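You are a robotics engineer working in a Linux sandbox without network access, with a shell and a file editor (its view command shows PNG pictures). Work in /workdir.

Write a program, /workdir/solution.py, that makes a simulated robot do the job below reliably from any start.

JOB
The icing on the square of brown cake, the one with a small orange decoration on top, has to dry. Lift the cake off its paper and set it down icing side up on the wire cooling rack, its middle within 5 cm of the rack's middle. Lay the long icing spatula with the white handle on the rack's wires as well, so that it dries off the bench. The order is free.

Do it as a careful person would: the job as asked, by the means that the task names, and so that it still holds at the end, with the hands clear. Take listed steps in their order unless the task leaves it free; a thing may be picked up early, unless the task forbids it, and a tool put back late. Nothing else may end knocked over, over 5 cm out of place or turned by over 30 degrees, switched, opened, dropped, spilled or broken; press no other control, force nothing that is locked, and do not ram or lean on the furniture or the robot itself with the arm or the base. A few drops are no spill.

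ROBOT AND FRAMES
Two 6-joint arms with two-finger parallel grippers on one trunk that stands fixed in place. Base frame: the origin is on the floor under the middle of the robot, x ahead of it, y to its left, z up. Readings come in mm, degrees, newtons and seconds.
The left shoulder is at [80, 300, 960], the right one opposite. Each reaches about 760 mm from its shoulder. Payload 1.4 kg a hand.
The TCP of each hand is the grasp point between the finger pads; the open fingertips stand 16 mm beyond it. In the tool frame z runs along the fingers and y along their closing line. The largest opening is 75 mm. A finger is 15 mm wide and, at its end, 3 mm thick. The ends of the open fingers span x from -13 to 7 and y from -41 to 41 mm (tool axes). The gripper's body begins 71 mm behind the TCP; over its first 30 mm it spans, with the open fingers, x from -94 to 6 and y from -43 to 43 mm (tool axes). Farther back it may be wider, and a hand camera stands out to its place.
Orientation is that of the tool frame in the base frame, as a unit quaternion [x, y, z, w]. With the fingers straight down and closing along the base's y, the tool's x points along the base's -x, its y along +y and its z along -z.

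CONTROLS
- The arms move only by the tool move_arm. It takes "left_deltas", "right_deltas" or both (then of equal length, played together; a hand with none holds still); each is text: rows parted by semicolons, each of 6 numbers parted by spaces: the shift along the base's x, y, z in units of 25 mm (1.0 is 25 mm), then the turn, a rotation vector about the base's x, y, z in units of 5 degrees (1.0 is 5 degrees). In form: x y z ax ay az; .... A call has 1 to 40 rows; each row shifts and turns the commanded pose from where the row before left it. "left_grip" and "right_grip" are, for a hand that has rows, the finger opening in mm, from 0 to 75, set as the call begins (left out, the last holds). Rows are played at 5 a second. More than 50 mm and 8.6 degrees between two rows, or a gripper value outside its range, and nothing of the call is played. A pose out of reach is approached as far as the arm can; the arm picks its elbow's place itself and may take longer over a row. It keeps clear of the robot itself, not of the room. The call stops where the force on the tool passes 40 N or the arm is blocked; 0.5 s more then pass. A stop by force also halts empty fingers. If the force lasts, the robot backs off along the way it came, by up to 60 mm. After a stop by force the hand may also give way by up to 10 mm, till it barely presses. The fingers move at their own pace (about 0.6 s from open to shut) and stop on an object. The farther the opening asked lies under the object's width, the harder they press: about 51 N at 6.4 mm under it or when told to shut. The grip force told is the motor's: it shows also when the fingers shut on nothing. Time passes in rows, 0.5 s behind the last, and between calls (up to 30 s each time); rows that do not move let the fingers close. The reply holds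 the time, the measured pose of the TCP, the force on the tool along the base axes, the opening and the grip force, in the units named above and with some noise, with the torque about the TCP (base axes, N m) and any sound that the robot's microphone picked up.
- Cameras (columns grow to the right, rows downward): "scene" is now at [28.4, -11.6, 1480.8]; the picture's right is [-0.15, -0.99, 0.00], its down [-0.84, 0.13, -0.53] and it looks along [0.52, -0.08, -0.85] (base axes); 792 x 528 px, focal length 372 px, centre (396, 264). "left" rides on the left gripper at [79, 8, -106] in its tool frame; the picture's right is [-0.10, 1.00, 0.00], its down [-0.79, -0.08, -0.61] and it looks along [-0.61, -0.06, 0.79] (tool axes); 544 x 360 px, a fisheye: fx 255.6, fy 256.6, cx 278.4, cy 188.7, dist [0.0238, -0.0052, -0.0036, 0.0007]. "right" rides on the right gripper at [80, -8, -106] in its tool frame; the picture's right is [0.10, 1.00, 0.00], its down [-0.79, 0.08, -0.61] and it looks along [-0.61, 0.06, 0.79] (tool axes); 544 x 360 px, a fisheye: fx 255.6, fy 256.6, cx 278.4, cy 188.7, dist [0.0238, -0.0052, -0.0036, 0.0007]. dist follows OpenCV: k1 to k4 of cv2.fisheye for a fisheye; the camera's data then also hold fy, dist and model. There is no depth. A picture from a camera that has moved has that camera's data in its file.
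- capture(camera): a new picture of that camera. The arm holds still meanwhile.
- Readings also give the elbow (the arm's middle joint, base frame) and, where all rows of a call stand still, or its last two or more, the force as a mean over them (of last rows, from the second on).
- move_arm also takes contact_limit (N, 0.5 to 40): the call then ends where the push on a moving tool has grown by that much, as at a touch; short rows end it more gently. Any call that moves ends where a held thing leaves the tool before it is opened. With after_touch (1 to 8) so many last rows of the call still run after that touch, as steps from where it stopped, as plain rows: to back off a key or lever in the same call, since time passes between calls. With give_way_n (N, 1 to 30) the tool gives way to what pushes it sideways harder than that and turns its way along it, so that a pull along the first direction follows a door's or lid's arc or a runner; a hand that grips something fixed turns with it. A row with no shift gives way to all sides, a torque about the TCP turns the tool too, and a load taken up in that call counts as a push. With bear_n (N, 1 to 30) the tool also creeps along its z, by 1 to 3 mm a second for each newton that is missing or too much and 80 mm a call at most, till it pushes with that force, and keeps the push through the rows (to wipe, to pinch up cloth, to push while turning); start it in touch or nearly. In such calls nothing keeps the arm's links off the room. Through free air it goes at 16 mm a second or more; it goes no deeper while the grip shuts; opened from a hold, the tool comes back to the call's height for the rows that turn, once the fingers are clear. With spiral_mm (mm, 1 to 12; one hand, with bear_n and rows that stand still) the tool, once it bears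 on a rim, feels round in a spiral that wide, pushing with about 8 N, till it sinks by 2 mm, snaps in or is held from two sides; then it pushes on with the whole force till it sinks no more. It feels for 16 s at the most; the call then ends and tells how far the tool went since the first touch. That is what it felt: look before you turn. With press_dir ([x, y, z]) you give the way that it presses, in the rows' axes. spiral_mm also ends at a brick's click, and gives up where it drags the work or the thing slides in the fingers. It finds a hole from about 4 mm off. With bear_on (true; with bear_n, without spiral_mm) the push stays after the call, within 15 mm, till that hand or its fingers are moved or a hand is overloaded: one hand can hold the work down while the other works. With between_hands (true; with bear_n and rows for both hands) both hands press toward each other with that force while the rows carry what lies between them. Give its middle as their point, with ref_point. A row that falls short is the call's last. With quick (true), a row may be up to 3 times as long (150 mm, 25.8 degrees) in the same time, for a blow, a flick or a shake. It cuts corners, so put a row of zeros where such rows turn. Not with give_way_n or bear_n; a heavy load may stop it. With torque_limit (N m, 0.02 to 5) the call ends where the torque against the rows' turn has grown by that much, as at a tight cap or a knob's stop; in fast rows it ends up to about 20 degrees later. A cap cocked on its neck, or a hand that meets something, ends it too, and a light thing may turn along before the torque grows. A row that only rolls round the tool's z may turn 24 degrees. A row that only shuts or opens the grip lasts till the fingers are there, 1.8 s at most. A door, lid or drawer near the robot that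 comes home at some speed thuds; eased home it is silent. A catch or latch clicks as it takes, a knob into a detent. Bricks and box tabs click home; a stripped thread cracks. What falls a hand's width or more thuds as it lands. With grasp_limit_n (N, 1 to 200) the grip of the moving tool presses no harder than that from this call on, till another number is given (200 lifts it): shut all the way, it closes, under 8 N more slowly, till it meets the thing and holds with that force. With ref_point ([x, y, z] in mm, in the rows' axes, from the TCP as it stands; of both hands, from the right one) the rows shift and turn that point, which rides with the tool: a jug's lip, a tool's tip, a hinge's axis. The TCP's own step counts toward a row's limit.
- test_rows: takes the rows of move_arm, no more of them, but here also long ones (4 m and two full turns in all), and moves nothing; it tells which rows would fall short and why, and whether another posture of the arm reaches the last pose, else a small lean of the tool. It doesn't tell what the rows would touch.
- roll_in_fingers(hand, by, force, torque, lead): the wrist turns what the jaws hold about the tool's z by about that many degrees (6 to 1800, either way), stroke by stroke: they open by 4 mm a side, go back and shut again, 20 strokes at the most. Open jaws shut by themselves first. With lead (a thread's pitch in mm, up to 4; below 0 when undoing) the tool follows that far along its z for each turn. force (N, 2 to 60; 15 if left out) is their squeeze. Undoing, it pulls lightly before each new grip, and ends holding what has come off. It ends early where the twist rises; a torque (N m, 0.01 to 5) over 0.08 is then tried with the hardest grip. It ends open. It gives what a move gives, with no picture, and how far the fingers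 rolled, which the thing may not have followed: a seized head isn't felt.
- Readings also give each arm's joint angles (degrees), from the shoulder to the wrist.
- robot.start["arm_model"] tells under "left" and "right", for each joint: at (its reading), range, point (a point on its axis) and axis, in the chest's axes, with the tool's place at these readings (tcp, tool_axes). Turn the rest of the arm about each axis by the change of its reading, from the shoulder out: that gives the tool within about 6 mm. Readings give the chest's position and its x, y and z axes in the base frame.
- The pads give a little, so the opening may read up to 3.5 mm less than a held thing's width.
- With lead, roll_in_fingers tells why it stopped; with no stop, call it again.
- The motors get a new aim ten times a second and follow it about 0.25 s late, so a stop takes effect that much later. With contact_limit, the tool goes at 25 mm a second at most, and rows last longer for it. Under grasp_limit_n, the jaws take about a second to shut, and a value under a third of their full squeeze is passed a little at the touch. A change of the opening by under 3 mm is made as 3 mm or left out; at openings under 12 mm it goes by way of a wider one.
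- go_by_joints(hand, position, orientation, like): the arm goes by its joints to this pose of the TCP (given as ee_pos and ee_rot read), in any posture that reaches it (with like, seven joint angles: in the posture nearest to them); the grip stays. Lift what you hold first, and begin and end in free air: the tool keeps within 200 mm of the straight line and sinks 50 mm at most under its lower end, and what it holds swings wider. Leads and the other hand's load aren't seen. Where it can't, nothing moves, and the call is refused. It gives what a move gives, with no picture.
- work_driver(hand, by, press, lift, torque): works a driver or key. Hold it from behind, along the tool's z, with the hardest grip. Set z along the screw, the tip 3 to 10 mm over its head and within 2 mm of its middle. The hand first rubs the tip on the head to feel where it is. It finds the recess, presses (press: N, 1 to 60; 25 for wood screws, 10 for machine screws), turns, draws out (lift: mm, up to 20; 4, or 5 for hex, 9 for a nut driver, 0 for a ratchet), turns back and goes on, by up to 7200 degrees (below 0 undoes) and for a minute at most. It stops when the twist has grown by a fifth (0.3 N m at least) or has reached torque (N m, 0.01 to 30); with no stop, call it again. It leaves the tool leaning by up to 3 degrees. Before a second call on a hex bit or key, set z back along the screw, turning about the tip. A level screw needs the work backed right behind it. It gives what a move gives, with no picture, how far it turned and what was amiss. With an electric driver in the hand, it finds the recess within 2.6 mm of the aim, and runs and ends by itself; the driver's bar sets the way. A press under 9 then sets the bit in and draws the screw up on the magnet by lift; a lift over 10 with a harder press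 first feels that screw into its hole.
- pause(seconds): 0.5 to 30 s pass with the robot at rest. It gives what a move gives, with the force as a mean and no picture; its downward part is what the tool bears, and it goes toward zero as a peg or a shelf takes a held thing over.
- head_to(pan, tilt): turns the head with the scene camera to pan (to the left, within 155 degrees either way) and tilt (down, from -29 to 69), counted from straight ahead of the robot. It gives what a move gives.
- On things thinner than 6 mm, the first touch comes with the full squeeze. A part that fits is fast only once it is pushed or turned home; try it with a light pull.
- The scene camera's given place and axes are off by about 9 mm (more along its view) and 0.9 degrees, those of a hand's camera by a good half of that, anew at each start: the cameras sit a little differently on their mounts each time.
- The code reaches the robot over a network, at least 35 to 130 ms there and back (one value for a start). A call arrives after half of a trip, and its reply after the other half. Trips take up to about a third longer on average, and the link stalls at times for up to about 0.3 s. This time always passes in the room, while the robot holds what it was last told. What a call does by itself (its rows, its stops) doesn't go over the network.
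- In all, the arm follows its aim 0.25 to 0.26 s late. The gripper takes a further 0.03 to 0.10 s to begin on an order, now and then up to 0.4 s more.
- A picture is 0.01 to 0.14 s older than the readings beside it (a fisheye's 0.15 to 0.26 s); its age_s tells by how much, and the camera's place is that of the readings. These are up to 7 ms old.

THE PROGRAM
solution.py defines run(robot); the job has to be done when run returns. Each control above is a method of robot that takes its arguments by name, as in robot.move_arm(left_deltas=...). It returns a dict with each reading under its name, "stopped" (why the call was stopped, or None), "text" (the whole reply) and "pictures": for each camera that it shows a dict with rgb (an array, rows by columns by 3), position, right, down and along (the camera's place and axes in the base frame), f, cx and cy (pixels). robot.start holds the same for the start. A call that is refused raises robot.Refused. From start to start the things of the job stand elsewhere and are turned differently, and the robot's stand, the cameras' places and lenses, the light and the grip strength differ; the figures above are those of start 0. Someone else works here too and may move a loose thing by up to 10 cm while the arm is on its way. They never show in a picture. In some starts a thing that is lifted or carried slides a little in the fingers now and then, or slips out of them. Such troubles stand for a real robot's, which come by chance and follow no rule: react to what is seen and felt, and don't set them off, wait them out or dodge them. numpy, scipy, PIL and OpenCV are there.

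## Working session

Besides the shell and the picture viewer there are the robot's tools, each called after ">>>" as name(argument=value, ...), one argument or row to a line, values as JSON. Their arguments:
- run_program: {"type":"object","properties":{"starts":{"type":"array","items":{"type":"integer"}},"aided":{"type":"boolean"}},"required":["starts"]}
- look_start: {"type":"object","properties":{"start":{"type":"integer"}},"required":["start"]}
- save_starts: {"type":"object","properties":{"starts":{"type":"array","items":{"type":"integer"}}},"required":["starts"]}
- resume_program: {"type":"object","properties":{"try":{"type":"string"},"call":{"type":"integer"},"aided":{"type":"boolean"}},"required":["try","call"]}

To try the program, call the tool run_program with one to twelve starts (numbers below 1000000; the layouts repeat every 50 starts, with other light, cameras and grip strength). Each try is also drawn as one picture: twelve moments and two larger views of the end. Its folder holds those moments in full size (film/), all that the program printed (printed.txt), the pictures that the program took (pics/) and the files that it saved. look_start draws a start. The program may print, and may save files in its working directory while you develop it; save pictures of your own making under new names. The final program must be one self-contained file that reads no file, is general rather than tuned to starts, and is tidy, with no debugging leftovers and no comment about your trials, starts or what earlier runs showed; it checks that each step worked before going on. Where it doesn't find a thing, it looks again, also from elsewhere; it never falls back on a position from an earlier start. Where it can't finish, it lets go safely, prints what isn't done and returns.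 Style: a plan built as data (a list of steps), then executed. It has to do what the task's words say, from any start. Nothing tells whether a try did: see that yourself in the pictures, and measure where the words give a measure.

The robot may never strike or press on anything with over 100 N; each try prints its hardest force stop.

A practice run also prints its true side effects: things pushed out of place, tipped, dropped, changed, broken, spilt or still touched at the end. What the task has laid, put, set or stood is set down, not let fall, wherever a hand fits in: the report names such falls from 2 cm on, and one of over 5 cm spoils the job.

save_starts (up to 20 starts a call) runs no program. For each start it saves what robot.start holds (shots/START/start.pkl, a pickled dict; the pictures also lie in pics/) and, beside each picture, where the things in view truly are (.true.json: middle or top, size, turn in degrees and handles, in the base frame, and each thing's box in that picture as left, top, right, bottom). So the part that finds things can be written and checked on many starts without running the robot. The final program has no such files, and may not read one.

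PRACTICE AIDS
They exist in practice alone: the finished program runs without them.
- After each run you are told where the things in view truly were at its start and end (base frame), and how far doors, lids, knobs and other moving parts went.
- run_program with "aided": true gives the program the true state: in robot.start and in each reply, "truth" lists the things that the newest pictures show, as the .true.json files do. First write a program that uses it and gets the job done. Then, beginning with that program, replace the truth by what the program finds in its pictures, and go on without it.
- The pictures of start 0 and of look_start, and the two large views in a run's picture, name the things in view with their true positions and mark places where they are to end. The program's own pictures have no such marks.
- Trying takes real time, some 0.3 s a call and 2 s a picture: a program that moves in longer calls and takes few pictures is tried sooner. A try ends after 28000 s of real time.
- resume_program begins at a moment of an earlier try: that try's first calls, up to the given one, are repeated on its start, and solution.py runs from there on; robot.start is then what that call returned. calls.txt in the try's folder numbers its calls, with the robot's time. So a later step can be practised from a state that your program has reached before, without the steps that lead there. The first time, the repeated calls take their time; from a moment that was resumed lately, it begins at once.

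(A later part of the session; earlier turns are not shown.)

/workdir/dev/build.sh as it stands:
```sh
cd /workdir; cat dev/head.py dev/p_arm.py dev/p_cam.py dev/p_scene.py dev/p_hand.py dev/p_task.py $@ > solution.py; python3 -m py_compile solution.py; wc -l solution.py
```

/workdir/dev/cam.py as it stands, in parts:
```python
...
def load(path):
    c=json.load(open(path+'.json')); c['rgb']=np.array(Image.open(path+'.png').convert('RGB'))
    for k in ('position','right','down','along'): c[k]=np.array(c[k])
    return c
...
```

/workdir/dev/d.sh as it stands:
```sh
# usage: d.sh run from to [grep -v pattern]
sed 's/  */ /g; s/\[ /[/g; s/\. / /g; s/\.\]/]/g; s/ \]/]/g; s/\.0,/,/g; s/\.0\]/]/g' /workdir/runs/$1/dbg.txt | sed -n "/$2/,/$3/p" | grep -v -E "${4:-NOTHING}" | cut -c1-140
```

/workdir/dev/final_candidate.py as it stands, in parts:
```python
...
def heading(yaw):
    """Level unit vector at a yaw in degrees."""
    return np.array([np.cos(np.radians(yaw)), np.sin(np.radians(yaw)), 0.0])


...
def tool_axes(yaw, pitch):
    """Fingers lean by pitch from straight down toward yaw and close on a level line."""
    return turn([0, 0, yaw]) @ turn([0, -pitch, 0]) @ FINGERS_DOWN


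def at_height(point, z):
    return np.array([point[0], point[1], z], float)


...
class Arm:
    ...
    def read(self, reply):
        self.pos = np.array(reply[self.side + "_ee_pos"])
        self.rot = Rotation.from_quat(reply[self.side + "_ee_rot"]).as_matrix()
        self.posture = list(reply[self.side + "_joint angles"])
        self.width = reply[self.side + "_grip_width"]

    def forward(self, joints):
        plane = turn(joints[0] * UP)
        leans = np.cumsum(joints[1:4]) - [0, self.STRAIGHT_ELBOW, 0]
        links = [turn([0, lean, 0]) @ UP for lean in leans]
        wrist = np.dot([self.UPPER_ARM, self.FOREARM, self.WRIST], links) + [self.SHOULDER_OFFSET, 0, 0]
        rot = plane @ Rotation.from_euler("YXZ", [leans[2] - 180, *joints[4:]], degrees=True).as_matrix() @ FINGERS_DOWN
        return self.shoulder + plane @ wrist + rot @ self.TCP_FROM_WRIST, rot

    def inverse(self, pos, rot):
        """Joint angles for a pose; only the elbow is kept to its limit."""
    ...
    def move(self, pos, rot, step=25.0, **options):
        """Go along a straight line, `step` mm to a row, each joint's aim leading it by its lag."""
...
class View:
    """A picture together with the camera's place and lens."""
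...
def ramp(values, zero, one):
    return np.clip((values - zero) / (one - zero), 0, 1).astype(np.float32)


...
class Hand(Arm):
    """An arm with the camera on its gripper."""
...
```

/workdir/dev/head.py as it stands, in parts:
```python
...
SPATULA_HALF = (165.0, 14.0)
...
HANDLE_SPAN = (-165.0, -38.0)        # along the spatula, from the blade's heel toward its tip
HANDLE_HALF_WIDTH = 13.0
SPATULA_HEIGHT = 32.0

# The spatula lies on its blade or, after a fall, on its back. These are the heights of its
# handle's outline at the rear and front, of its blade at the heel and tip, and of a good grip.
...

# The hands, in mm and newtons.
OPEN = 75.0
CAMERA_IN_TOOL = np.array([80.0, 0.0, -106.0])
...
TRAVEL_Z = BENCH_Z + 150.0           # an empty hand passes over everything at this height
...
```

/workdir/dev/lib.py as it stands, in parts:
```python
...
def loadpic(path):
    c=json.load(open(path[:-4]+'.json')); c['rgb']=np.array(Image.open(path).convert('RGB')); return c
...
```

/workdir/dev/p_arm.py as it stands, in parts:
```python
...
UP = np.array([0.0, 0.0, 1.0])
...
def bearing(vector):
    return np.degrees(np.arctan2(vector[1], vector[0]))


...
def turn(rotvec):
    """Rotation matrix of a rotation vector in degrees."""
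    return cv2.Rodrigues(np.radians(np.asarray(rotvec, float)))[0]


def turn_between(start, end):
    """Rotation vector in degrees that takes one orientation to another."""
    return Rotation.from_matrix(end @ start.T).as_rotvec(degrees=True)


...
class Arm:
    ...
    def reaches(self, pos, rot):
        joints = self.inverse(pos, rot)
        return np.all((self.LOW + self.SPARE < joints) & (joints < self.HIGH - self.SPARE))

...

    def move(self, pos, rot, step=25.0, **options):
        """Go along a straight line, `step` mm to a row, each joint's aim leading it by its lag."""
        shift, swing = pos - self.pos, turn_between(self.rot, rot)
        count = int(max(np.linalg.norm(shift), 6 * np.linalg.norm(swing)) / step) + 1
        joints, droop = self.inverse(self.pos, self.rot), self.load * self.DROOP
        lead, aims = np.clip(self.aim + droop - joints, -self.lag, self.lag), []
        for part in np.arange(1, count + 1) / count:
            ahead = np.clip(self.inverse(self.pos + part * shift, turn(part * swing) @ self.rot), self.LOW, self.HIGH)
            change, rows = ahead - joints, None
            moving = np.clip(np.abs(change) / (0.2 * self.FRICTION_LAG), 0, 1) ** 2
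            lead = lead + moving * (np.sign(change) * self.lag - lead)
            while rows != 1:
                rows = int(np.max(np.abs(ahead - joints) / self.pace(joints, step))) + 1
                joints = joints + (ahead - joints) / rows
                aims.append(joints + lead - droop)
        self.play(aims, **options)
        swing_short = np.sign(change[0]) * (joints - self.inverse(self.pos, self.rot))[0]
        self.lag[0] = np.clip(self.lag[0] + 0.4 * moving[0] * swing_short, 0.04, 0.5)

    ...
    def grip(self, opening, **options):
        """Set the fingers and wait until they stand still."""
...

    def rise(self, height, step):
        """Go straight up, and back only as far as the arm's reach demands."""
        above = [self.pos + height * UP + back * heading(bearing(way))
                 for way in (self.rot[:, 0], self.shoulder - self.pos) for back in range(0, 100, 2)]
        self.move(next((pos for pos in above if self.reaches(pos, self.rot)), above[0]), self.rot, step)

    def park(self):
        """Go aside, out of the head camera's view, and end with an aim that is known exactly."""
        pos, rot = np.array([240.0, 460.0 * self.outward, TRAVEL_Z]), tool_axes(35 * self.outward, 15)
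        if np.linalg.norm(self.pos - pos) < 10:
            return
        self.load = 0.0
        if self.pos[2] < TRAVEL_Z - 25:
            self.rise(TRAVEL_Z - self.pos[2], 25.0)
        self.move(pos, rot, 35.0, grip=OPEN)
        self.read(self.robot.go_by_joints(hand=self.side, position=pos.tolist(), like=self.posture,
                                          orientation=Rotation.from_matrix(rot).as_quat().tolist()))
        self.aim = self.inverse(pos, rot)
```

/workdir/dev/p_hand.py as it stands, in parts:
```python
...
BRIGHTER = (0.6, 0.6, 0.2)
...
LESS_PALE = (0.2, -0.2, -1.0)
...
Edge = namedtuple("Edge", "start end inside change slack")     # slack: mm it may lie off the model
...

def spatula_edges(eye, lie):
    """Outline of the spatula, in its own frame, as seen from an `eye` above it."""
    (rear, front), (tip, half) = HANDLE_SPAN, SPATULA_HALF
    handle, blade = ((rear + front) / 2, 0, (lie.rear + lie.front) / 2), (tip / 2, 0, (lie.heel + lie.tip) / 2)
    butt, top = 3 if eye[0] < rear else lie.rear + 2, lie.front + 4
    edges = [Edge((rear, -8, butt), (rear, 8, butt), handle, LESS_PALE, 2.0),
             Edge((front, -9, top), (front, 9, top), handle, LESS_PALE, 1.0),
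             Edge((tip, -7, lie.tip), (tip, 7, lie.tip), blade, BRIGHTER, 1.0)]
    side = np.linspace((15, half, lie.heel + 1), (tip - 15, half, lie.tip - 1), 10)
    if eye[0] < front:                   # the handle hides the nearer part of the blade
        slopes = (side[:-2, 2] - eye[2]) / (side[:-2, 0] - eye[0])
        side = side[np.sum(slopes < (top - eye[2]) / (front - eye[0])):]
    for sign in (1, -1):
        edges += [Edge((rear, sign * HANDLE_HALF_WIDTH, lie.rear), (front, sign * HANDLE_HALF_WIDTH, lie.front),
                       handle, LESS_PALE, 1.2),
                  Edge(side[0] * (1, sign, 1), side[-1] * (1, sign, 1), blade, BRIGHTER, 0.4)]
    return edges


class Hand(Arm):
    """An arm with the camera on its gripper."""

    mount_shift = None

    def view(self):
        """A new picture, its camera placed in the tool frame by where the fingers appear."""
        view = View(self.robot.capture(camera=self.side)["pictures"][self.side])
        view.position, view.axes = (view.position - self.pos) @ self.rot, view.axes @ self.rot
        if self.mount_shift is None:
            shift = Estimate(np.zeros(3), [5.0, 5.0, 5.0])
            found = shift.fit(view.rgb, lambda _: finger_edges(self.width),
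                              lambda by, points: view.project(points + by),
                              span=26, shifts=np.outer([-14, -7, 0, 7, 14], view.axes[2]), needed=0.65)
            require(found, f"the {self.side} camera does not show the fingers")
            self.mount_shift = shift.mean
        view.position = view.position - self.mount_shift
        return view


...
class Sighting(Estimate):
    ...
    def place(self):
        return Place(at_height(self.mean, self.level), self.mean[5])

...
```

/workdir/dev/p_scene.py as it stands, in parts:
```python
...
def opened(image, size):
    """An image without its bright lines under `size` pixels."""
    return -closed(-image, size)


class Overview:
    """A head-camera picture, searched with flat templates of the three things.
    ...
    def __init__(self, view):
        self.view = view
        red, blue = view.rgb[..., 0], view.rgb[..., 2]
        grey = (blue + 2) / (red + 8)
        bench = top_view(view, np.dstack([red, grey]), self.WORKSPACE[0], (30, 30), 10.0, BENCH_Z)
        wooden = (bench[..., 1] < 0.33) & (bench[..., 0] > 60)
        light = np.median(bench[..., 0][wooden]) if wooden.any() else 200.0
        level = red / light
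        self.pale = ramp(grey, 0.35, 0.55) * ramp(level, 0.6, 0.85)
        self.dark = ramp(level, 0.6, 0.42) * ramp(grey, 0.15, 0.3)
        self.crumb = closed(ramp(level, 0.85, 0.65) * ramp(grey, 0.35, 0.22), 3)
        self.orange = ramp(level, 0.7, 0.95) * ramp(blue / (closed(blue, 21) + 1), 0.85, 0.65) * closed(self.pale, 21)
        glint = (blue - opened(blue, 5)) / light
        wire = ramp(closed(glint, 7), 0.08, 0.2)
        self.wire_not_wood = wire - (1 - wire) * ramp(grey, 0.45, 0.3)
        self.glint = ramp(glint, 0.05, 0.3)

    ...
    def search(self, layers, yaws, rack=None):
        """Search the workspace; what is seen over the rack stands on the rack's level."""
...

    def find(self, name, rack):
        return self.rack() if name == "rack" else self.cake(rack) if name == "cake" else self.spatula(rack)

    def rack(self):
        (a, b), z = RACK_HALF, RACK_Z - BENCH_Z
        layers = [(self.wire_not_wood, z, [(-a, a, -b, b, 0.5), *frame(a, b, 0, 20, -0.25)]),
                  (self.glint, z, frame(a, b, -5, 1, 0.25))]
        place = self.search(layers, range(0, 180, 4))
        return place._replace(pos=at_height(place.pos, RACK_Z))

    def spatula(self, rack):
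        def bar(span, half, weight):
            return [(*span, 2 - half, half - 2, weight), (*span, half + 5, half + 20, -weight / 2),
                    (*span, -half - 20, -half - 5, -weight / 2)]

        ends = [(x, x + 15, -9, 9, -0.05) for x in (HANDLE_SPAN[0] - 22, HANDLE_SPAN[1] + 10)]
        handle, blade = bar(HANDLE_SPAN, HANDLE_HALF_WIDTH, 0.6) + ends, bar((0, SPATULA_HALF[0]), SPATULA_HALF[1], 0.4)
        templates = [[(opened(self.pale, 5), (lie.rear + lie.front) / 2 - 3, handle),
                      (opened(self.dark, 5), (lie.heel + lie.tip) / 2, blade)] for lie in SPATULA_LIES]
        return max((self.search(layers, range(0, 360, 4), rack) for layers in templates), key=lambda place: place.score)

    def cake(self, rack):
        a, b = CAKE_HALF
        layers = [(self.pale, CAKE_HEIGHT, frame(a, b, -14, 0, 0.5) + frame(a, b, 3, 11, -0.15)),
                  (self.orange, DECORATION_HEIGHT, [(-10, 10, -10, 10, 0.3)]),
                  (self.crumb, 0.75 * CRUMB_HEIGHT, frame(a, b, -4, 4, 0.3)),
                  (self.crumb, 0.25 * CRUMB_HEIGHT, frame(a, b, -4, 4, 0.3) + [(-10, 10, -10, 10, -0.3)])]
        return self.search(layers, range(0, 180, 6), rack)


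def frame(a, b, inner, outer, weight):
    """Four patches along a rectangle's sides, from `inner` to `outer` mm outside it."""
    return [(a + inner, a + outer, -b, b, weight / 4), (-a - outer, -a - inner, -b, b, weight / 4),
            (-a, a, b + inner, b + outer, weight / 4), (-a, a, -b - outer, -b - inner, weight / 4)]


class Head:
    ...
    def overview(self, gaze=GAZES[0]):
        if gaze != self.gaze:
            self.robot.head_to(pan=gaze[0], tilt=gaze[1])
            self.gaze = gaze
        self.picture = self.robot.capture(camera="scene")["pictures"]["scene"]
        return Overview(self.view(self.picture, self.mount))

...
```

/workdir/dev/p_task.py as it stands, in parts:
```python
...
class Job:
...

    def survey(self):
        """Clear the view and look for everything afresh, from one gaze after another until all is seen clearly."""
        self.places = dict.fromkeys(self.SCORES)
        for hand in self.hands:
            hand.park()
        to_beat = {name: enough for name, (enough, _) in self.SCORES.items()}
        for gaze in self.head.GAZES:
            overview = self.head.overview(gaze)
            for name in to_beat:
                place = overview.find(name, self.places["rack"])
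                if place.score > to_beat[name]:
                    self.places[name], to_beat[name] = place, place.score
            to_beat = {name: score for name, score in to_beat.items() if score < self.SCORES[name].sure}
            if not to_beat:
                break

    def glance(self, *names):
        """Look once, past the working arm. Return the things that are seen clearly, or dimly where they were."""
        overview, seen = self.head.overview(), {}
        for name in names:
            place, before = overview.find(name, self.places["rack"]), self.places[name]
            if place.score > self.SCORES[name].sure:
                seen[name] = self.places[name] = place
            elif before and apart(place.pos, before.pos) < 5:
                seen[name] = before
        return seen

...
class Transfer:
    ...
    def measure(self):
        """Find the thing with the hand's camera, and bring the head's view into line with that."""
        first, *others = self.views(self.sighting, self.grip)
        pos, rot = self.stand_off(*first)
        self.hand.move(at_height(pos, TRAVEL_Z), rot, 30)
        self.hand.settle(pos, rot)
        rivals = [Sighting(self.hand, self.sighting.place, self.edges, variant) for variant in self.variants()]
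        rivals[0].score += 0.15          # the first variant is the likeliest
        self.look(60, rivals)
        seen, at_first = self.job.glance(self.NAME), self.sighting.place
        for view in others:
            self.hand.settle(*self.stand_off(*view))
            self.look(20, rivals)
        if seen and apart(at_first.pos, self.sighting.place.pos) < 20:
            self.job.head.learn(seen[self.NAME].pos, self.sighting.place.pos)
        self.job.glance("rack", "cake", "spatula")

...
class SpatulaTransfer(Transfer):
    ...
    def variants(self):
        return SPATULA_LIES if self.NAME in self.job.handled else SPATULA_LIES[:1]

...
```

View /workdir/dev/v.png

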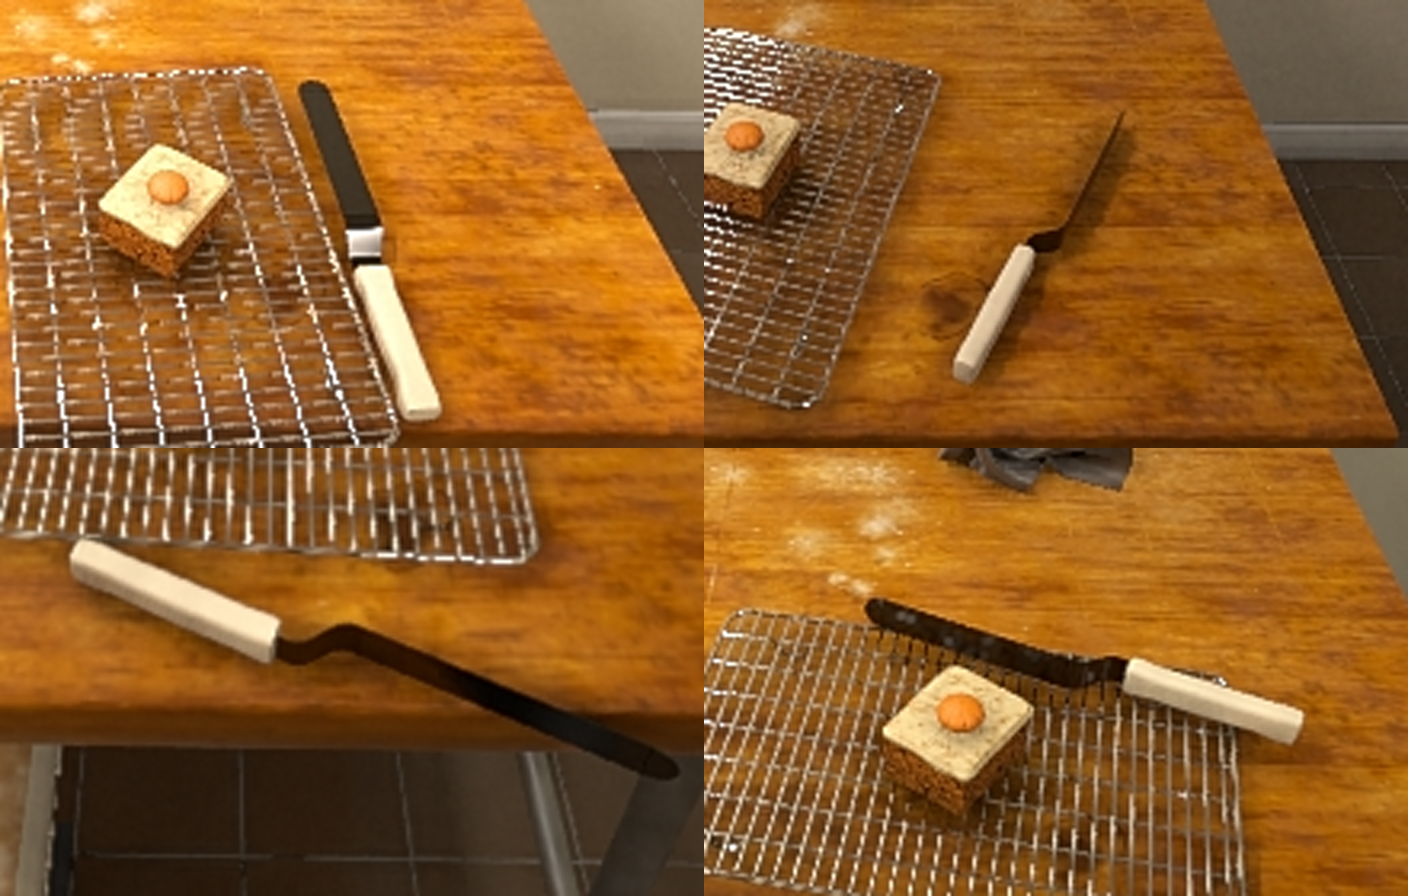

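```bash
cd /workdir; sh dev/d.sh 035_start122 "^MEASURE call 168" "^MEASURE call 222" ' rack | cake | spat ' | sed "s/{.*//; s/Grip(at=array//; s/ s1.00//g" | cut -c1-120; cat > dev/t33.py <<'E'
exec(open('dev/lib.py').read())
np.set_printoptions(precision=0)
class R: pass
r=R(); r.start=pickle.load(open('shots/22/start.pkl','rb')); h=Hand(r,'left')
h.pos,h.rot=np.array([240,460,1050.]),tool_axes(35,15); h.aim=h.inverse(h.pos,h.rot)
def play(aims,**k):
    for i,a in enumerate(aims):
        if i%2: print(i+1,a,h.forward(a)[0])
h.play=play
h.move(at_height(np.array([396,-90,0])-139*heading(-114),1050),tool_axes(-114,44),30)
E
python3 dev/t33.py
```

```text
MEASURE call 168 
 mv 171 l [423.1 -38.3 1050] err [47.5 -31 0.4] [-10.9 -16.5 -0] el 23.7 w 74.9 0.19
 mv 173 l [423.1 -38.3 967.5] err [-4.5 0.1 -1] [0.2 0.7 -0.4] el 44.8 w 74.9 0.18
 mv 174 l [424.9 -38.3 967.9] err [-0.4 0.8 0.2] [0.1 0 0] el 43.2 w 74.9 0.17
 look 175 0.54 [402 -88 900 0 0 -113 0 0 0] rel [-55.3 1 68.1] [402, -92, 914]
 look 175 0.74 [387 -118.4 900.2 0 -0.1 -112 0.7 8.4 -0] rel [-88.9 4.5 68] [402, -92, 914]
CHOOSE_WAY call 178 
 way left ([-54., 0., 18]), yaw=0, pitch=35, back=0.0) ['[472.4 -26.2 918] 267', '[502.3 -27.8 918] 267']
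REACH_ROUND call 178 
 mv 179 l [407.2 -68.3 943.2] err [-1.2 -0.1 -2.8] [0 0.4 -0.4] el 55.8 w 74.9 0.16
 look 180 0.53 [384.3 -112.2 907.2 0 -0.1 -113.1 3.3 6.9 -0] rel [-48.7 2.8 33.3] [402, -92, 914]
 mv 181 l [405.5 -62.4 925.1] err [-2.3 -2.3 2.2] [-0.7 0.5 -0.3] el 65.5 w 53.9 0.12
TAKE call 181 
 grip (0,) 16.4
FAILED
GIVE_UP call 183 
 grip (np.float64(45.0),) 45.5
 mv 188 l [403.6 -61.9 972.6] err [-0.8 0.3 1.8] [-0 -0.3 -0.2] el 55.6 w 45.5 0.12
SURVEY call 188 
 mv 189 l [376.7 -34 1050] err [-1.3 1.2 -0.5] [0 -0.2 -0.3] el 48.2 w 45.5 0.13
 mv 190 l [240 460 1050] err [0.3 1.4 -1.2] [-0.2 0.4 -0.2] el 95.6 w 74.9 0.06
CHOOSE_HAND call 200 
 way left ([-54 , 0 , 22.5]), yaw=0, pitch=44, back=0.0) ['[471.9 -26.2 918] 267', '[501.8 -27.8 918] 267']
MEASURE call 200 
 STOP stopped in row 18 (left hand): the force on the tool passed its limit at 40 N (the readings are from after the sto
FAILED
GIVE_UP call 203 
 grip (np.float64(74.9),) 74.9
 mv 209 l [452.2 -34.7 1079.1] err [-3.6 0.3 3.1] [0.2 0 -0.2] el 30.9 w 74.9 0.15
SURVEY call 209 
 mv 211 l [240 460 1050] err [-2 0.7 6.5] [-0 0.1 -0.1] el 94.0 w 74.9 0.04
CHOOSE_HAND call 222 
 way left ([-54 , 0 , 22.5]), yaw=0, pitch=44, back=0.0) ['[471.9 -26.2 918] 267', '[501.8 -27.8 918] 267']
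MEASURE call 222 
2 [ 36. -11.  98.  78.  -5. -10.] [ 254.  431. 1050.]
4 [ 30. -12.  99.  77.  -9. -13.] [ 267.  404. 1050.]
6 [ 25. -12.  99.  77. -12. -16.] [ 281.  377. 1050.]
8 [ 19. -11.  98.  76. -15. -19.] [ 298.  350. 1048.]
10 [ 13.  -9.  98.  75. -18. -22.] [ 313.  323. 1050.]
12 [  8.  -8.  96.  73. -21. -25.] [ 326.  295. 1050.]
14 [  3.  -5.  95.  72. -24. -29.] [ 340.  268. 1050.]
16 [ -1.  -2.  92.  72. -27. -34.] [ 354.  240. 1050.]
18 [ -5.   2.  88.  73. -30. -39.] [ 364.  213. 1049.]
20 [ -9.   7.  83.  74. -33. -45.] [ 378.  185. 1049.]
22 [-12.  13.  77.  76. -36. -52.] [ 391.  158. 1049.]
24 [-15.  20.  68.  80. -39. -59.] [ 405.  131. 1049.]
26 [-16.  24.  63.  83. -40. -63.] [ 412.  117. 1049.]
28 [-17.  27.  58.  85. -41. -67.] [ 417.  107. 1049.]
30 [-18.  30.  54.  86. -41. -69.] [ 426.   97. 1049.]
32 [-19.  32.  51.  86. -42. -71.] [ 436.   88. 1050.]
34 [-19.  34.  47.  86. -42. -73.] [ 446.   80. 1051.]
36 [-20.  36.  44.  86. -42. -74.] [ 454.   74. 1052.]
38 [-20.  37.  42.  86. -42. -75.] [ 460.   69. 1053.]
40 [-20.  39.  40.  86. -42. -76.] [ 465.   66. 1053.]
42 [-20.  40.  38.  86. -43. -76.] [ 469.   62. 1054.]
44 [-20.  41.  37.  86. -43. -77.] [ 474.   59. 1055.]
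46 [-21.  41.  35.  86. -43. -77.] [ 477.   57. 1055.]
48 [-21.  42.  34.  86. -43. -78.] [ 480.   55. 1056.]
50 [-21.  43.  33.  86. -43. -78.] [ 483.   53. 1057.]
52 [-21.  43.  32.  86. -43. -78.] [ 485.   51. 1057.]
54 [-21.  44.  31.  86. -43. -79.] [ 487.   50. 1058.]
56 [-21.  44.  30.  86. -43. -79.] [ 489.   49. 1058.]
58 [-21.  45.  29.  86. -43. -79.] [ 491.   47. 1058.]
60 [-21.  45.  29.  86. -43. -79.] [ 492.   46. 1059.]
62 [-21.  45.  28.  86. -43. -79.] [ 494.   45. 1059.]
64 [-21.  46.  27.  86. -43. -79.] [ 495.   44. 1059.]
66 [-21.  46.  27.  86. -43. -80.] [ 496.   44. 1059.]
68 [-21.  46.  26.  86. -43. -80.] [ 497.   43. 1060.]
70 [-21.  47.  26.  86. -43. -80.] [ 498.   42. 1060.]
72 [-21.  47.  25.  86. -43. -80.] [ 499.   41. 1060.]
74 [-21.  47.  25.  86. -43. -80.] [ 500.   41. 1060.]
76 [-21.  47.  25.  86. -43. -80.] [ 500.   40. 1060.]
78 [-21.  48.  24.  86. -43. -80.] [ 501.   40. 1060.]
80 [-21.  48.  24.  86. -43. -80.] [ 502.   39. 1061.]
82 [-21.  48.  24.  86. -43. -80.] [ 502.   39. 1061.]
84 [-21.  48.  23.  86. -43. -81.] [ 503.   38. 1061.]
86 [-21.  48.  23.  86. -43. -81.] [ 503.   38. 1061.]
88 [-21.  48.  23.  86. -43. -81.] [ 504.   37. 1061.]
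90 [-21.  48.  23.  86. -43. -81.] [ 504.   37. 1061.]
92 [-21.  49.  22.  86. -43. -81.] [ 505.   37. 1061.]
94 [-21.  49.  22.  86. -43. -81.] [ 505.   36. 1061.]
96 [-21.  49.  22.  86. -43. -81.] [ 506.   36. 1061.]
98 [-21.  49.  22.  86. -43. -81.] [ 506.   36. 1062.]
100 [-21.  49.  22.  86. -43. -81.] [ 506.   36. 1062.]
102 [-23.  50.  22.  86. -44. -86.] [ 505.   23. 1053.]
```

```bash
cd /workdir; cat > dev/ed.py <<'E'
def edit(p, *pairs):
    s=open(p).read()
    for a,b in pairs:
        if isinstance(a,tuple): a=s[s.index(a[0]):s.index(a[1],s.index(a[0]))]
        assert s.count(a)==1,(p,a,s.count(a))
        s=s.replace(a,b)
    open(p,'w').write(s)
E
python3 - <<'E'
exec(open('dev/ed.py').read())
edit('dev/head.py',
("HANDLE_HALF_WIDTH = 13.0\n",""),
(("# The spatula lies on its blade","\n# The hands, in mm"),
'''# The spatula lies on its blade or, after a fall, on its back or on either side. A lie gives the
# handle's half width, the heights of its outline at the rear and front, those of the blade at
# the heel and tip, how far beside the handle the blade stands on edge, and the height of a good grip.
Lie = namedtuple("Lie", "half rear front heel tip aside grip")
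SPATULA_LIES = [Lie(13.0, 12.0, 23.0, 0.0, 13.0, 0.0, 22.5),
                Lie(13.0, 11.0, 11.0, 29.0, 29.0, 0.0, 18.0),
                Lie(8.5, 23.0, 23.0, 14.0, 14.0, 21.0, 22.5),
                Lie(8.5, 23.0, 23.0, 14.0, 14.0, -21.0, 22.5)]
'''))
edit('dev/p_arm.py',
(("    def move(self, pos, rot","            change, rows ="),
'''    def move(self, pos, rot, step=25.0, **options):
        """Go along a straight line, `step` mm to a row."""
        shift, swing = pos - self.pos, turn_between(self.rot, rot)
        count = int(max(np.linalg.norm(shift), 6 * np.linalg.norm(swing)) / step) + 1
        self.follow([self.inverse(self.pos + part * shift, turn(part * swing) @ self.rot)
                     for part in np.arange(1, count + 1) / count], step, **options)

    def travel(self, pos, rot, **options):
        """Go by the joints' shortest way, which never leaves the arm's reach."""
        self.follow([self.inverse(pos, rot)], 11.0, **options)

    def follow(self, postures, step, **options):
        """Pass through these joint angles, each joint's aim leading it by its lag."""
        joints, droop = self.inverse(self.pos, self.rot), self.load * self.DROOP
        lead, aims = np.clip(self.aim + droop - joints, -self.lag, self.lag), []
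        for ahead in np.clip(postures, self.LOW, self.HIGH):
'''),
(("    def rise(self","    def park(self"),
'''    def above(self, pos, rot, height):
        """The place straight above a pose, or back from there as far as the arm's reach demands."""
        places = [pos + height * UP + back * heading(bearing(way))
                  for way in (rot[:, 0], self.shoulder - pos) for back in range(0, 100, 2)]
        return next((place for place in places if self.reaches(place, rot)), places[0])

    def rise(self, height, step):
        self.move(self.above(self.pos, self.rot, height), self.rot, step)

'''),
("self.move(pos, rot, 35.0, grip=OPEN)","self.travel(pos, rot, grip=OPEN)"))
edit('dev/p_scene.py',
("        self.dark = ramp(level, 0.6, 0.42) * ramp(grey, 0.15, 0.3)\n",
 "        self.dark = ramp(level, 0.6, 0.42)\n        self.steel = opened(self.dark * ramp(grey, 0.15, 0.3), 5)\n"),
(("    def spatula(self, rack):","    def cake(self"),
'''    def spatula(self, rack, lie):
        ends = [(x, x + 15, -9, 9, -0.05) for x in (HANDLE_SPAN[0] - 22, HANDLE_SPAN[1] + 10)]
        image, half = (self.dark, 3) if lie.aside else (self.steel, SPATULA_HALF[1] - 2)
        layers = [(opened(self.pale, 5), (lie.rear + lie.front) / 2 - 3, bar(HANDLE_SPAN, 0, lie.half - 2, 0.6) + ends),
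                  (image, (lie.heel + lie.tip) / 2, bar((0, SPATULA_HALF[0]), lie.aside, half, 0.4))]
        return self.search(layers, range(0, 360, 4), rack)

'''),
(("    def find(self, name","    def rack(self"),""),
('''def frame(a, b''','''def bar(span, y, half, weight):
    """A patch along the x axis, set off against one on either side."""
    return [(*span, y - half, y + half, weight),
            (*span, y + 19, y + 34, -weight / 2), (*span, y - 34, y - 19, -weight / 2)]


def frame(a, b'''))
edit('dev/p_hand.py',
(("def spatula_edges","class Hand(Arm)"),
'''def spatula_edges(eye, lie):
    """Outline of the spatula, in its own frame, as seen from an `eye` above it."""
    (rear, front), (length, half) = HANDLE_SPAN, SPATULA_HALF
    heel, tip = np.array([0, lie.aside, lie.heel]), np.array([length, lie.aside, lie.tip])
    handle, blade = ((rear + front) / 2, 0, (lie.rear + lie.front) / 2), (heel + tip) / 2
    across = half * (UP if lie.aside else heading(90))
    butt, top, end = 3 if eye[0] < rear else lie.rear + 2, lie.front + 4, lie.half - 4
    edges = [Edge((rear, -end, butt), (rear, end, butt), handle, LESS_PALE, 2.0),
             Edge((front, -end, top), (front, end, top), handle, LESS_PALE, 1.0),
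             Edge(tip - across / 2, tip + across / 2, blade, BRIGHTER, 1.0)]
    line = np.linspace(heel, tip, 12)[1:-1]
    if eye[0] < front and not lie.aside:         # the handle hides the nearer part of the blade
        slopes = (line[:-2, 2] - eye[2]) / (line[:-2, 0] - eye[0])
        line = line[np.sum(slopes < (top - eye[2]) / (front - eye[0])):]
    for sign in (1, -1):
        edges += [Edge((rear, sign * lie.half, lie.rear), (front, sign * lie.half, lie.front), handle, LESS_PALE, 1.2),
                  Edge(line[0] + sign * across, line[-1] + sign * across, blade, BRIGHTER, 0.4)]
    return edges


'''))
edit('dev/p_task.py',
("    def survey(self):",'''    def lies(self):
        """How the spatula may lie by now."""
        return SPATULA_LIES if "spatula" in self.handled else SPATULA_LIES[:1]

    def find(self, name, overview):
        if name == "rack":
            return overview.rack()
        if name == "cake":
            return overview.cake(self.places["rack"])
        return max((overview.spatula(self.places["rack"], lie) for lie in self.lies()), key=lambda place: place.score)

    def survey(self):'''),
('place = overview.find(name, self.places["rack"])','place = self.find(name, overview)'),
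('before = overview.find(name, self.places["rack"]),','before = self.find(name, overview),'),
("return SPATULA_LIES if self.NAME in self.job.handled else SPATULA_LIES[:1]","return self.job.lies()"),
("self.hand.move(at_height(pos, TRAVEL_Z), rot, 30)","self.hand.travel(self.hand.above(pos, rot, TRAVEL_Z - pos[2]), rot)"))
E
cat > dev/t34.py <<'E'
exec(open('dev/lib.py').read())
np.set_printoptions(precision=0)
for r,ks in (('035_start121',(-5,-4,-1)),('035_start122',(-1,)),('035_start124',(-5,-2)),('035_start113',(-1,1)),('017_start14',(-1,-4)),('034_start100',(1,-1)),('034_start101',(1,-1))):
    fs=sorted(glob.glob(f'runs/{r}/pics/*scene.png'))
    for k in ks:
        o=Overview(View(loadpic(fs[k]))); rack=o.rack(); t=time.time()
        print(r[4:],k,*[f'{p.pos[:2]}{p.yaw:.0f} {p.score:.2f} |' for p in (o.spatula(rack,l) for l in SPATULA_LIES)],round(time.time()-t,1))
E
python3 dev/t34.py
```

```text
start121 -5 [ 572. -158.]-28 0.53 | [ 576. -158.]-28 0.53 | [389. -60.]152 0.60 | [ 566. -154.]-28 0.84 | 0.9
start121 -4 [ 572. -162.]-28 0.54 | [ 576. -162.]-28 0.54 | [388. -64.]152 0.60 | [ 565. -158.]-28 0.90 | 0.9
start121 -1 [ 576. -158.]-28 0.53 | [ 579. -158.]-28 0.53 | [392. -63.]153 0.60 | [ 570. -154.]-28 0.81 | 0.9
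start122 -1 [488. 102.]64 0.59 | [405. -82.]-115 0.62 | [402. -80.]-114 0.87 | [392. -76.]-118 0.65 | 0.9
start124 -5 [ 646. -158.]66 0.59 | [ 586. -352.]-116 0.56 | [ 649. -158.]62 0.91 | [ 628. -151.]73 0.79 | 0.9
start124 -2 [ 655. -168.]64 0.57 | [ 596. -360.]-115 0.54 | [ 654. -165.]62 0.91 | [ 633. -159.]72 0.78 | 0.9
start113 -1 [ 548. -258.]0 0.91 | [ 548. -254.]4 0.91 | [ 544. -267.]-6 0.89 | [ 544. -242.]6 0.94 | 0.9
start113 1 [ 606. -340.]4 0.92 | [ 609. -334.]9 0.76 | [ 602. -346.]-1 0.99 | [ 598. -326.]10 0.89 | 0.9
start14 -1 [684.  27.]10 0.99 | [688.  30.]12 0.99 | [683.  19.]5 0.90 | [677.  39.]16 0.92 | 0.9
start14 -4 [676. -84.]12 0.95 | [675. -80.]15 0.98 | [674. -94.]6 0.91 | [667. -72.]18 0.99 | 1.0
start100 1 [ 650. -346.]-12 0.97 | [ 651. -344.]-9 0.86 | [ 642. -354.]-17 0.99 | [ 644. -332.]-5 0.95 | 0.9
start100 -1 [ 475. -101.]-36 0.99 | [ 475. -105.]-39 0.92 | [ 469. -111.]-42 0.75 | [481. -96.]-31 0.77 | 1.0
start101 1 [ 635. -334.]-3 0.96 | [ 639. -330.]1 0.83 | [ 630. -342.]-9 0.99 | [ 628. -320.]3 0.93 | 0.9
start101 -1 [ 611. -210.]4 0.99 | [ 615. -206.]7 0.88 | [ 608. -219.]-1 0.94 | [ 605. -196.]10 0.90 | 0.9
```

```bash
cd /workdir; ls; ls dev; wc -l dev/head.py dev/p_*.py dev/x_*.py; cat dev/build.sh
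```

```text
__pycache__
dev
pics
runs
shots
solution.py
start0
base.py
build.sh
cam.py
d.sh
ed.py
final_candidate.py
head.py
jump.py
kin.py
lib.py
list.py
m0.png
m1.png
m2.png
m3.png
m4.png
m5.png
mont.py
p_arm.py
p_arm_old.py
p_cam.py
p_hand.py
p_scene.py
p_task.py
st.py
t1.py
t10.py
t11.py
t12.py
t13.py
t14.py
t15.py
t16.py
t17.py
t18.py
t19.py
t2.py
t20.py
t21.py
t22.py
t23.py
t24.py
t25.py
t26.py
t27.py
t28.py
t29.py
t3.py
t30.py
t31.py
t32.py
t33.py
t34.py
t4.py
t5.py
t6.py
t7.py
t8.py
t9.py
v.png
x_collect.py
x_dbg.py
x_drop.py
x_paper.py
x_phys.py
x_rack.py
x_reach.py
x_side.py
x_slip.py
x_spat.py
x_util.py
   49 dev/head.py
  212 dev/p_arm.py
  184 dev/p_arm_old.py
   35 dev/p_cam.py
  251 dev/p_hand.py
  169 dev/p_scene.py
  445 dev/p_task.py
   41 dev/x_collect.py
   49 dev/x_dbg.py
   14 dev/x_drop.py
   21 dev/x_paper.py
   34 dev/x_phys.py
   30 dev/x_rack.py
   20 dev/x_reach.py
   19 dev/x_side.py
   21 dev/x_slip.py
   28 dev/x_spat.py
   20 dev/x_util.py
 1642 total
cd /workdir; cat dev/head.py dev/p_arm.py dev/p_cam.py dev/p_scene.py dev/p_hand.py dev/p_task.py $@ > solution.py; python3 -m py_compile solution.py; wc -l solution.py
```

```bash
cd /workdir; cat dev/head.py dev/p_arm.py
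```

```text
"""Set the iced cake on the middle of the cooling rack and lay the spatula beside it.

The head camera finds the things and checks the results. Each hand's camera,
calibrated on its own fingers, guides the last centimetres. PLAN, at the end of
the file, lists the steps; run() executes them.
"""
from collections import namedtuple
from contextlib import suppress
from copy import copy
from itertools import product

import cv2
import numpy as np
from scipy.spatial.transform import Rotation

# The workplace and its things, in mm.
BENCH_Z = 900.0
RACK_Z = BENCH_Z + 18.0
RACK_HALF = (200.0, 130.0)
CAKE_HALF = (38.0, 33.5)
CAKE_HEIGHT = 43.0
CRUMB_HEIGHT = 33.5                  # the brown part, under the icing
DECORATION_HEIGHT = 53.0             # of its middle
DECORATION_RADII = (16.0, 16.0, 10.0)
SPATULA_HALF = (165.0, 14.0)
SPATULA_LINE = np.linspace(-165.0, 165.0, 23)
HANDLE_SPAN = (-165.0, -38.0)        # along the spatula, from the blade's heel toward its tip
SPATULA_HEIGHT = 32.0

# The spatula lies on its blade or, after a fall, on its back or on either side. A lie gives the
# handle's half width, the heights of its outline at the rear and front, those of the blade at
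# the heel and tip, how far beside the handle the blade stands on edge, and the height of a good grip.
Lie = namedtuple("Lie", "half rear front heel tip aside grip")
SPATULA_LIES = [Lie(13.0, 12.0, 23.0, 0.0, 13.0, 0.0, 22.5),
                Lie(13.0, 11.0, 11.0, 29.0, 29.0, 0.0, 18.0),
                Lie(8.5, 23.0, 23.0, 14.0, 14.0, 21.0, 22.5),
                Lie(8.5, 23.0, 23.0, 14.0, 14.0, -21.0, 22.5)]

# The hands, in mm and newtons.
OPEN = 75.0
CAMERA_IN_TOOL = np.array([80.0, 0.0, -106.0])
CAMERA_CLEARANCE = 18.0              # from the camera's middle to what lies under it
SPATULA_BALANCE = -54.0              # along the spatula, where it is held
FINGER_ROOM = 35.0                   # that a finger takes up beside the handle's middle
TRAVEL_Z = BENCH_Z + 150.0           # an empty hand passes over everything at this height
HOVER = 30.0                         # carrying height over the rack
MOST_DRAW = 34.0                     # how far the cake may be drawn into reach, with its paper


# ---------------------------------------------------------------- geometry

UP = np.array([0.0, 0.0, 1.0])
FINGERS_DOWN = np.diag([-1.0, 1.0, -1.0])


def heading(yaw):
    """Level unit vector at a yaw in degrees."""
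    return np.array([np.cos(np.radians(yaw)), np.sin(np.radians(yaw)), 0.0])


def bearing(vector):
    return np.degrees(np.arctan2(vector[1], vector[0]))


def wrap(angle, period=360.0):
    return (angle + period / 2) % period - period / 2


def turn(rotvec):
    """Rotation matrix of a rotation vector in degrees."""
    return cv2.Rodrigues(np.radians(np.asarray(rotvec, float)))[0]


def turn_between(start, end):
    """Rotation vector in degrees that takes one orientation to another."""
    return Rotation.from_matrix(end @ start.T).as_rotvec(degrees=True)


def tool_axes(yaw, pitch):
    """Fingers lean by pitch from straight down toward yaw and close on a level line."""
    return turn([0, 0, yaw]) @ turn([0, -pitch, 0]) @ FINGERS_DOWN


def at_height(point, z):
    return np.array([point[0], point[1], z], float)


class Failed(Exception):
    """A step did not have the result that it should."""


class Slipped(Failed):
    """A held thing has left the fingers."""


def require(condition, otherwise):
    if not condition:
        raise Failed(otherwise)


# -------------------------------------------------------------------- arms

class Arm:
    """One arm: its kinematics, and straight moves that make up for joint friction.

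    Its joints are swing, shoulder, elbow, and the wrist's pitch, yaw and roll.
    """

    SHOULDER_OFFSET, UPPER_ARM, FOREARM, WRIST = 20.0, 264.0, 252.3, 74.0
    TCP_FROM_WRIST = np.array([44.0, 0.0, 166.5])
    STRAIGHT_ELBOW = 13.8
    LOW = np.array([-140.0, -86.0, 22.0, -86.0, -86.0, -116.0])      # the elbow always stays a little bent
    HIGH = np.array([140.0, 116.0, 170.0, 86.0, 86.0, 116.0])
    SPARE = np.array([4.0, 4.0, 9.0, 4.0, 4.0, 4.0])                 # what a plan keeps off these limits
    FRICTION_LAG = np.array([0.17, 0.62, 0.5, 0.36, 0.28, 0.24])     # how far a joint trails its aim
    DROOP = np.array([0.0, 0.25, 0.27, 0.55, 0.0, 0.0])              # per newton that the hand carries

    def __init__(self, robot, side):
        self.robot, self.side = robot, side
        self.outward = 1 if side == "left" else -1
        self.shoulder = np.array([60.0, 300.0 * self.outward, 960.0])
        self.read(robot.start)
        self.aim = self.inverse(self.pos, self.rot)
        self.lag, self.load = self.FRICTION_LAG.copy(), 0.0

    def read(self, reply):
        self.pos = np.array(reply[self.side + "_ee_pos"])
        self.rot = Rotation.from_quat(reply[self.side + "_ee_rot"]).as_matrix()
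        self.posture = list(reply[self.side + "_joint angles"])
        self.width = reply[self.side + "_grip_width"]

    def forward(self, joints):
        plane = turn(joints[0] * UP)
        leans = np.cumsum(joints[1:4]) - [0, self.STRAIGHT_ELBOW, 0]
        links = [turn([0, lean, 0]) @ UP for lean in leans]
        wrist = np.dot([self.UPPER_ARM, self.FOREARM, self.WRIST], links) + [self.SHOULDER_OFFSET, 0, 0]
        rot = plane @ Rotation.from_euler("YXZ", [leans[2] - 180, *joints[4:]], degrees=True).as_matrix() @ FINGERS_DOWN
        return self.shoulder + plane @ wrist + rot @ self.TCP_FROM_WRIST, rot

    def inverse(self, pos, rot):
        """Joint angles for a pose; only the elbow is kept to its limit."""
        wrist = pos - rot @ self.TCP_FROM_WRIST - self.shoulder
        plane = turn(bearing(wrist) * UP)
        pitch, yaw, roll = Rotation.from_matrix(plane.T @ rot @ FINGERS_DOWN).as_euler("YXZ", degrees=True)
        out, _, up = wrist @ plane + self.WRIST * turn([0, pitch, 0]) @ UP - [self.SHOULDER_OFFSET, 0, 0]
        a, b = self.UPPER_ARM, self.FOREARM
        bend = np.degrees(np.arccos(np.clip((out ** 2 + up ** 2 - a ** 2 - b ** 2) / (2 * a * b), -1, 1)))
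        bend = max(bend, self.LOW[2] - self.STRAIGHT_ELBOW)
        shoulder = bearing([up, out]) - bearing(b * heading(bend) + [a, 0, 0])
        elbow = bend + self.STRAIGHT_ELBOW
        return np.array([bearing(wrist), shoulder, elbow, pitch + 180 - shoulder - elbow, yaw, roll])

    def reaches(self, pos, rot):
        joints = self.inverse(pos, rot)
        return np.all((self.LOW + self.SPARE < joints) & (joints < self.HIGH - self.SPARE))

    def pace(self, joints, step):
        """Degrees that each joint may turn in a row.

        If a nearly straight elbow turns fast, the hand strays from its readings by centimetres.
        """
        pace = np.full(6, 0.4 * step)
        pace[2] = min(pace[2], (joints[2] - self.STRAIGHT_ELBOW) ** 2 / 700)
        return pace

    def move(self, pos, rot, step=25.0, **options):
        """Go along a straight line, `step` mm to a row."""
        shift, swing = pos - self.pos, turn_between(self.rot, rot)
        count = int(max(np.linalg.norm(shift), 6 * np.linalg.norm(swing)) / step) + 1
        self.follow([self.inverse(self.pos + part * shift, turn(part * swing) @ self.rot)
                     for part in np.arange(1, count + 1) / count], step, **options)

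    def travel(self, pos, rot, **options):
        """Go by the joints' shortest way, which never leaves the arm's reach."""
        self.follow([self.inverse(pos, rot)], 11.0, **options)

    def follow(self, postures, step, **options):
        """Pass through these joint angles, each joint's aim leading it by its lag."""
        joints, droop = self.inverse(self.pos, self.rot), self.load * self.DROOP
        lead, aims = np.clip(self.aim + droop - joints, -self.lag, self.lag), []
        for ahead in np.clip(postures, self.LOW, self.HIGH):
            change, rows = ahead - joints, None
            moving = np.clip(np.abs(change) / (0.2 * self.FRICTION_LAG), 0, 1) ** 2
            lead = lead + moving * (np.sign(change) * self.lag - lead)
            while rows != 1:
                rows = int(np.max(np.abs(ahead - joints) / self.pace(joints, step))) + 1
                joints = joints + (ahead - joints) / rows
                aims.append(joints + lead - droop)
        self.play(aims, **options)
        swing_short = np.sign(change[0]) * (joints - self.inverse(self.pos, self.rot))[0]
        self.lag[0] = np.clip(self.lag[0] + 0.4 * moving[0] * swing_short, 0.04, 0.5)

    def settle(self, pos, rot, step=15.0, within=4.0, **options):
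        """Move, then correct until the readings show the hand there."""
        self.move(pos, rot, step, **options)
        trim = np.zeros(3)
        for _ in range(4):
            if np.linalg.norm(pos - self.pos) < within:
                break
            trim += np.clip(0.4 * (pos - self.pos), -3, 3)
            self.move(pos + trim, rot, 5.0)
        require(np.linalg.norm(pos - self.pos) < 15, f"the {self.side} hand does not get to its place")

    def relax(self):
        """Aim at where the arm is, so that it neither carries nor presses."""
        self.load = 0.0
        self.play([self.inverse(self.pos, self.rot)])

    def grip(self, opening, **options):
        """Set the fingers and wait until they stand still."""
        self.play([], still=3, grip=opening, **options)
        for _ in range(5):
            before = self.width
            self.play([])
            if abs(self.width - before) < 0.6:
                break

    def play(self, aims, still=1, grip=None, **options):
        """Send joint aims as rows of tool motion, and keep track of the aim that is left."""
        poses = [self.forward(self.aim)]
        for aim in aims:
            (start, axes), (end, end_axes) = poses[-1], self.forward(aim)
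            swing = turn_between(axes, end_axes)
            count = int(max(np.linalg.norm(end - start) / 45, np.linalg.norm(swing) / 8)) + 1
            poses += [(start + part * (end - start), turn(part * swing) @ axes)
                      for part in np.arange(1, count + 1) / count]
        poses += poses[-1:] * still
        rows = [np.r_[(b[0] - a[0]) / 25, turn_between(a[1], b[1]) / 5] for a, b in zip(poses, poses[1:])]
        if grip is not None:
            options[self.side + "_grip"] = grip
        for first in range(0, len(rows), 40):
            options[self.side + "_deltas"] = "; ".join(" ".join(f"{v:.4f}" for v in row)
                                                       for row in rows[first:first + 40])
            reply = self.robot.move_arm(**options)
            self.read(reply)
            if reply["stopped"]:
                self.aim = self.inverse(self.pos, self.rot)
                raise (Slipped if "left the tool" in reply["stopped"] else Failed)(reply["stopped"])
        self.aim = aims[-1] if aims else self.aim

    def above(self, pos, rot, height):
        """The place straight above a pose, or back from there as far as the arm's reach demands."""
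        places = [pos + height * UP + back * heading(bearing(way))
                  for way in (rot[:, 0], self.shoulder - pos) for back in range(0, 100, 2)]
        return next((place for place in places if self.reaches(place, rot)), places[0])

    def rise(self, height, step):
        self.move(self.above(self.pos, self.rot, height), self.rot, step)

    def park(self):
        """Go aside, out of the head camera's view, and end with an aim that is known exactly."""
        pos, rot = np.array([240.0, 460.0 * self.outward, TRAVEL_Z]), tool_axes(35 * self.outward, 15)
        if np.linalg.norm(self.pos - pos) < 10:
            return
        self.load = 0.0
        if self.pos[2] < TRAVEL_Z - 25:
            self.rise(TRAVEL_Z - self.pos[2], 25.0)
        self.travel(pos, rot, grip=OPEN)
        self.read(self.robot.go_by_joints(hand=self.side, position=pos.tolist(), like=self.posture,
                                          orientation=Rotation.from_matrix(rot).as_quat().tolist()))
        self.aim = self.inverse(pos, rot)
```

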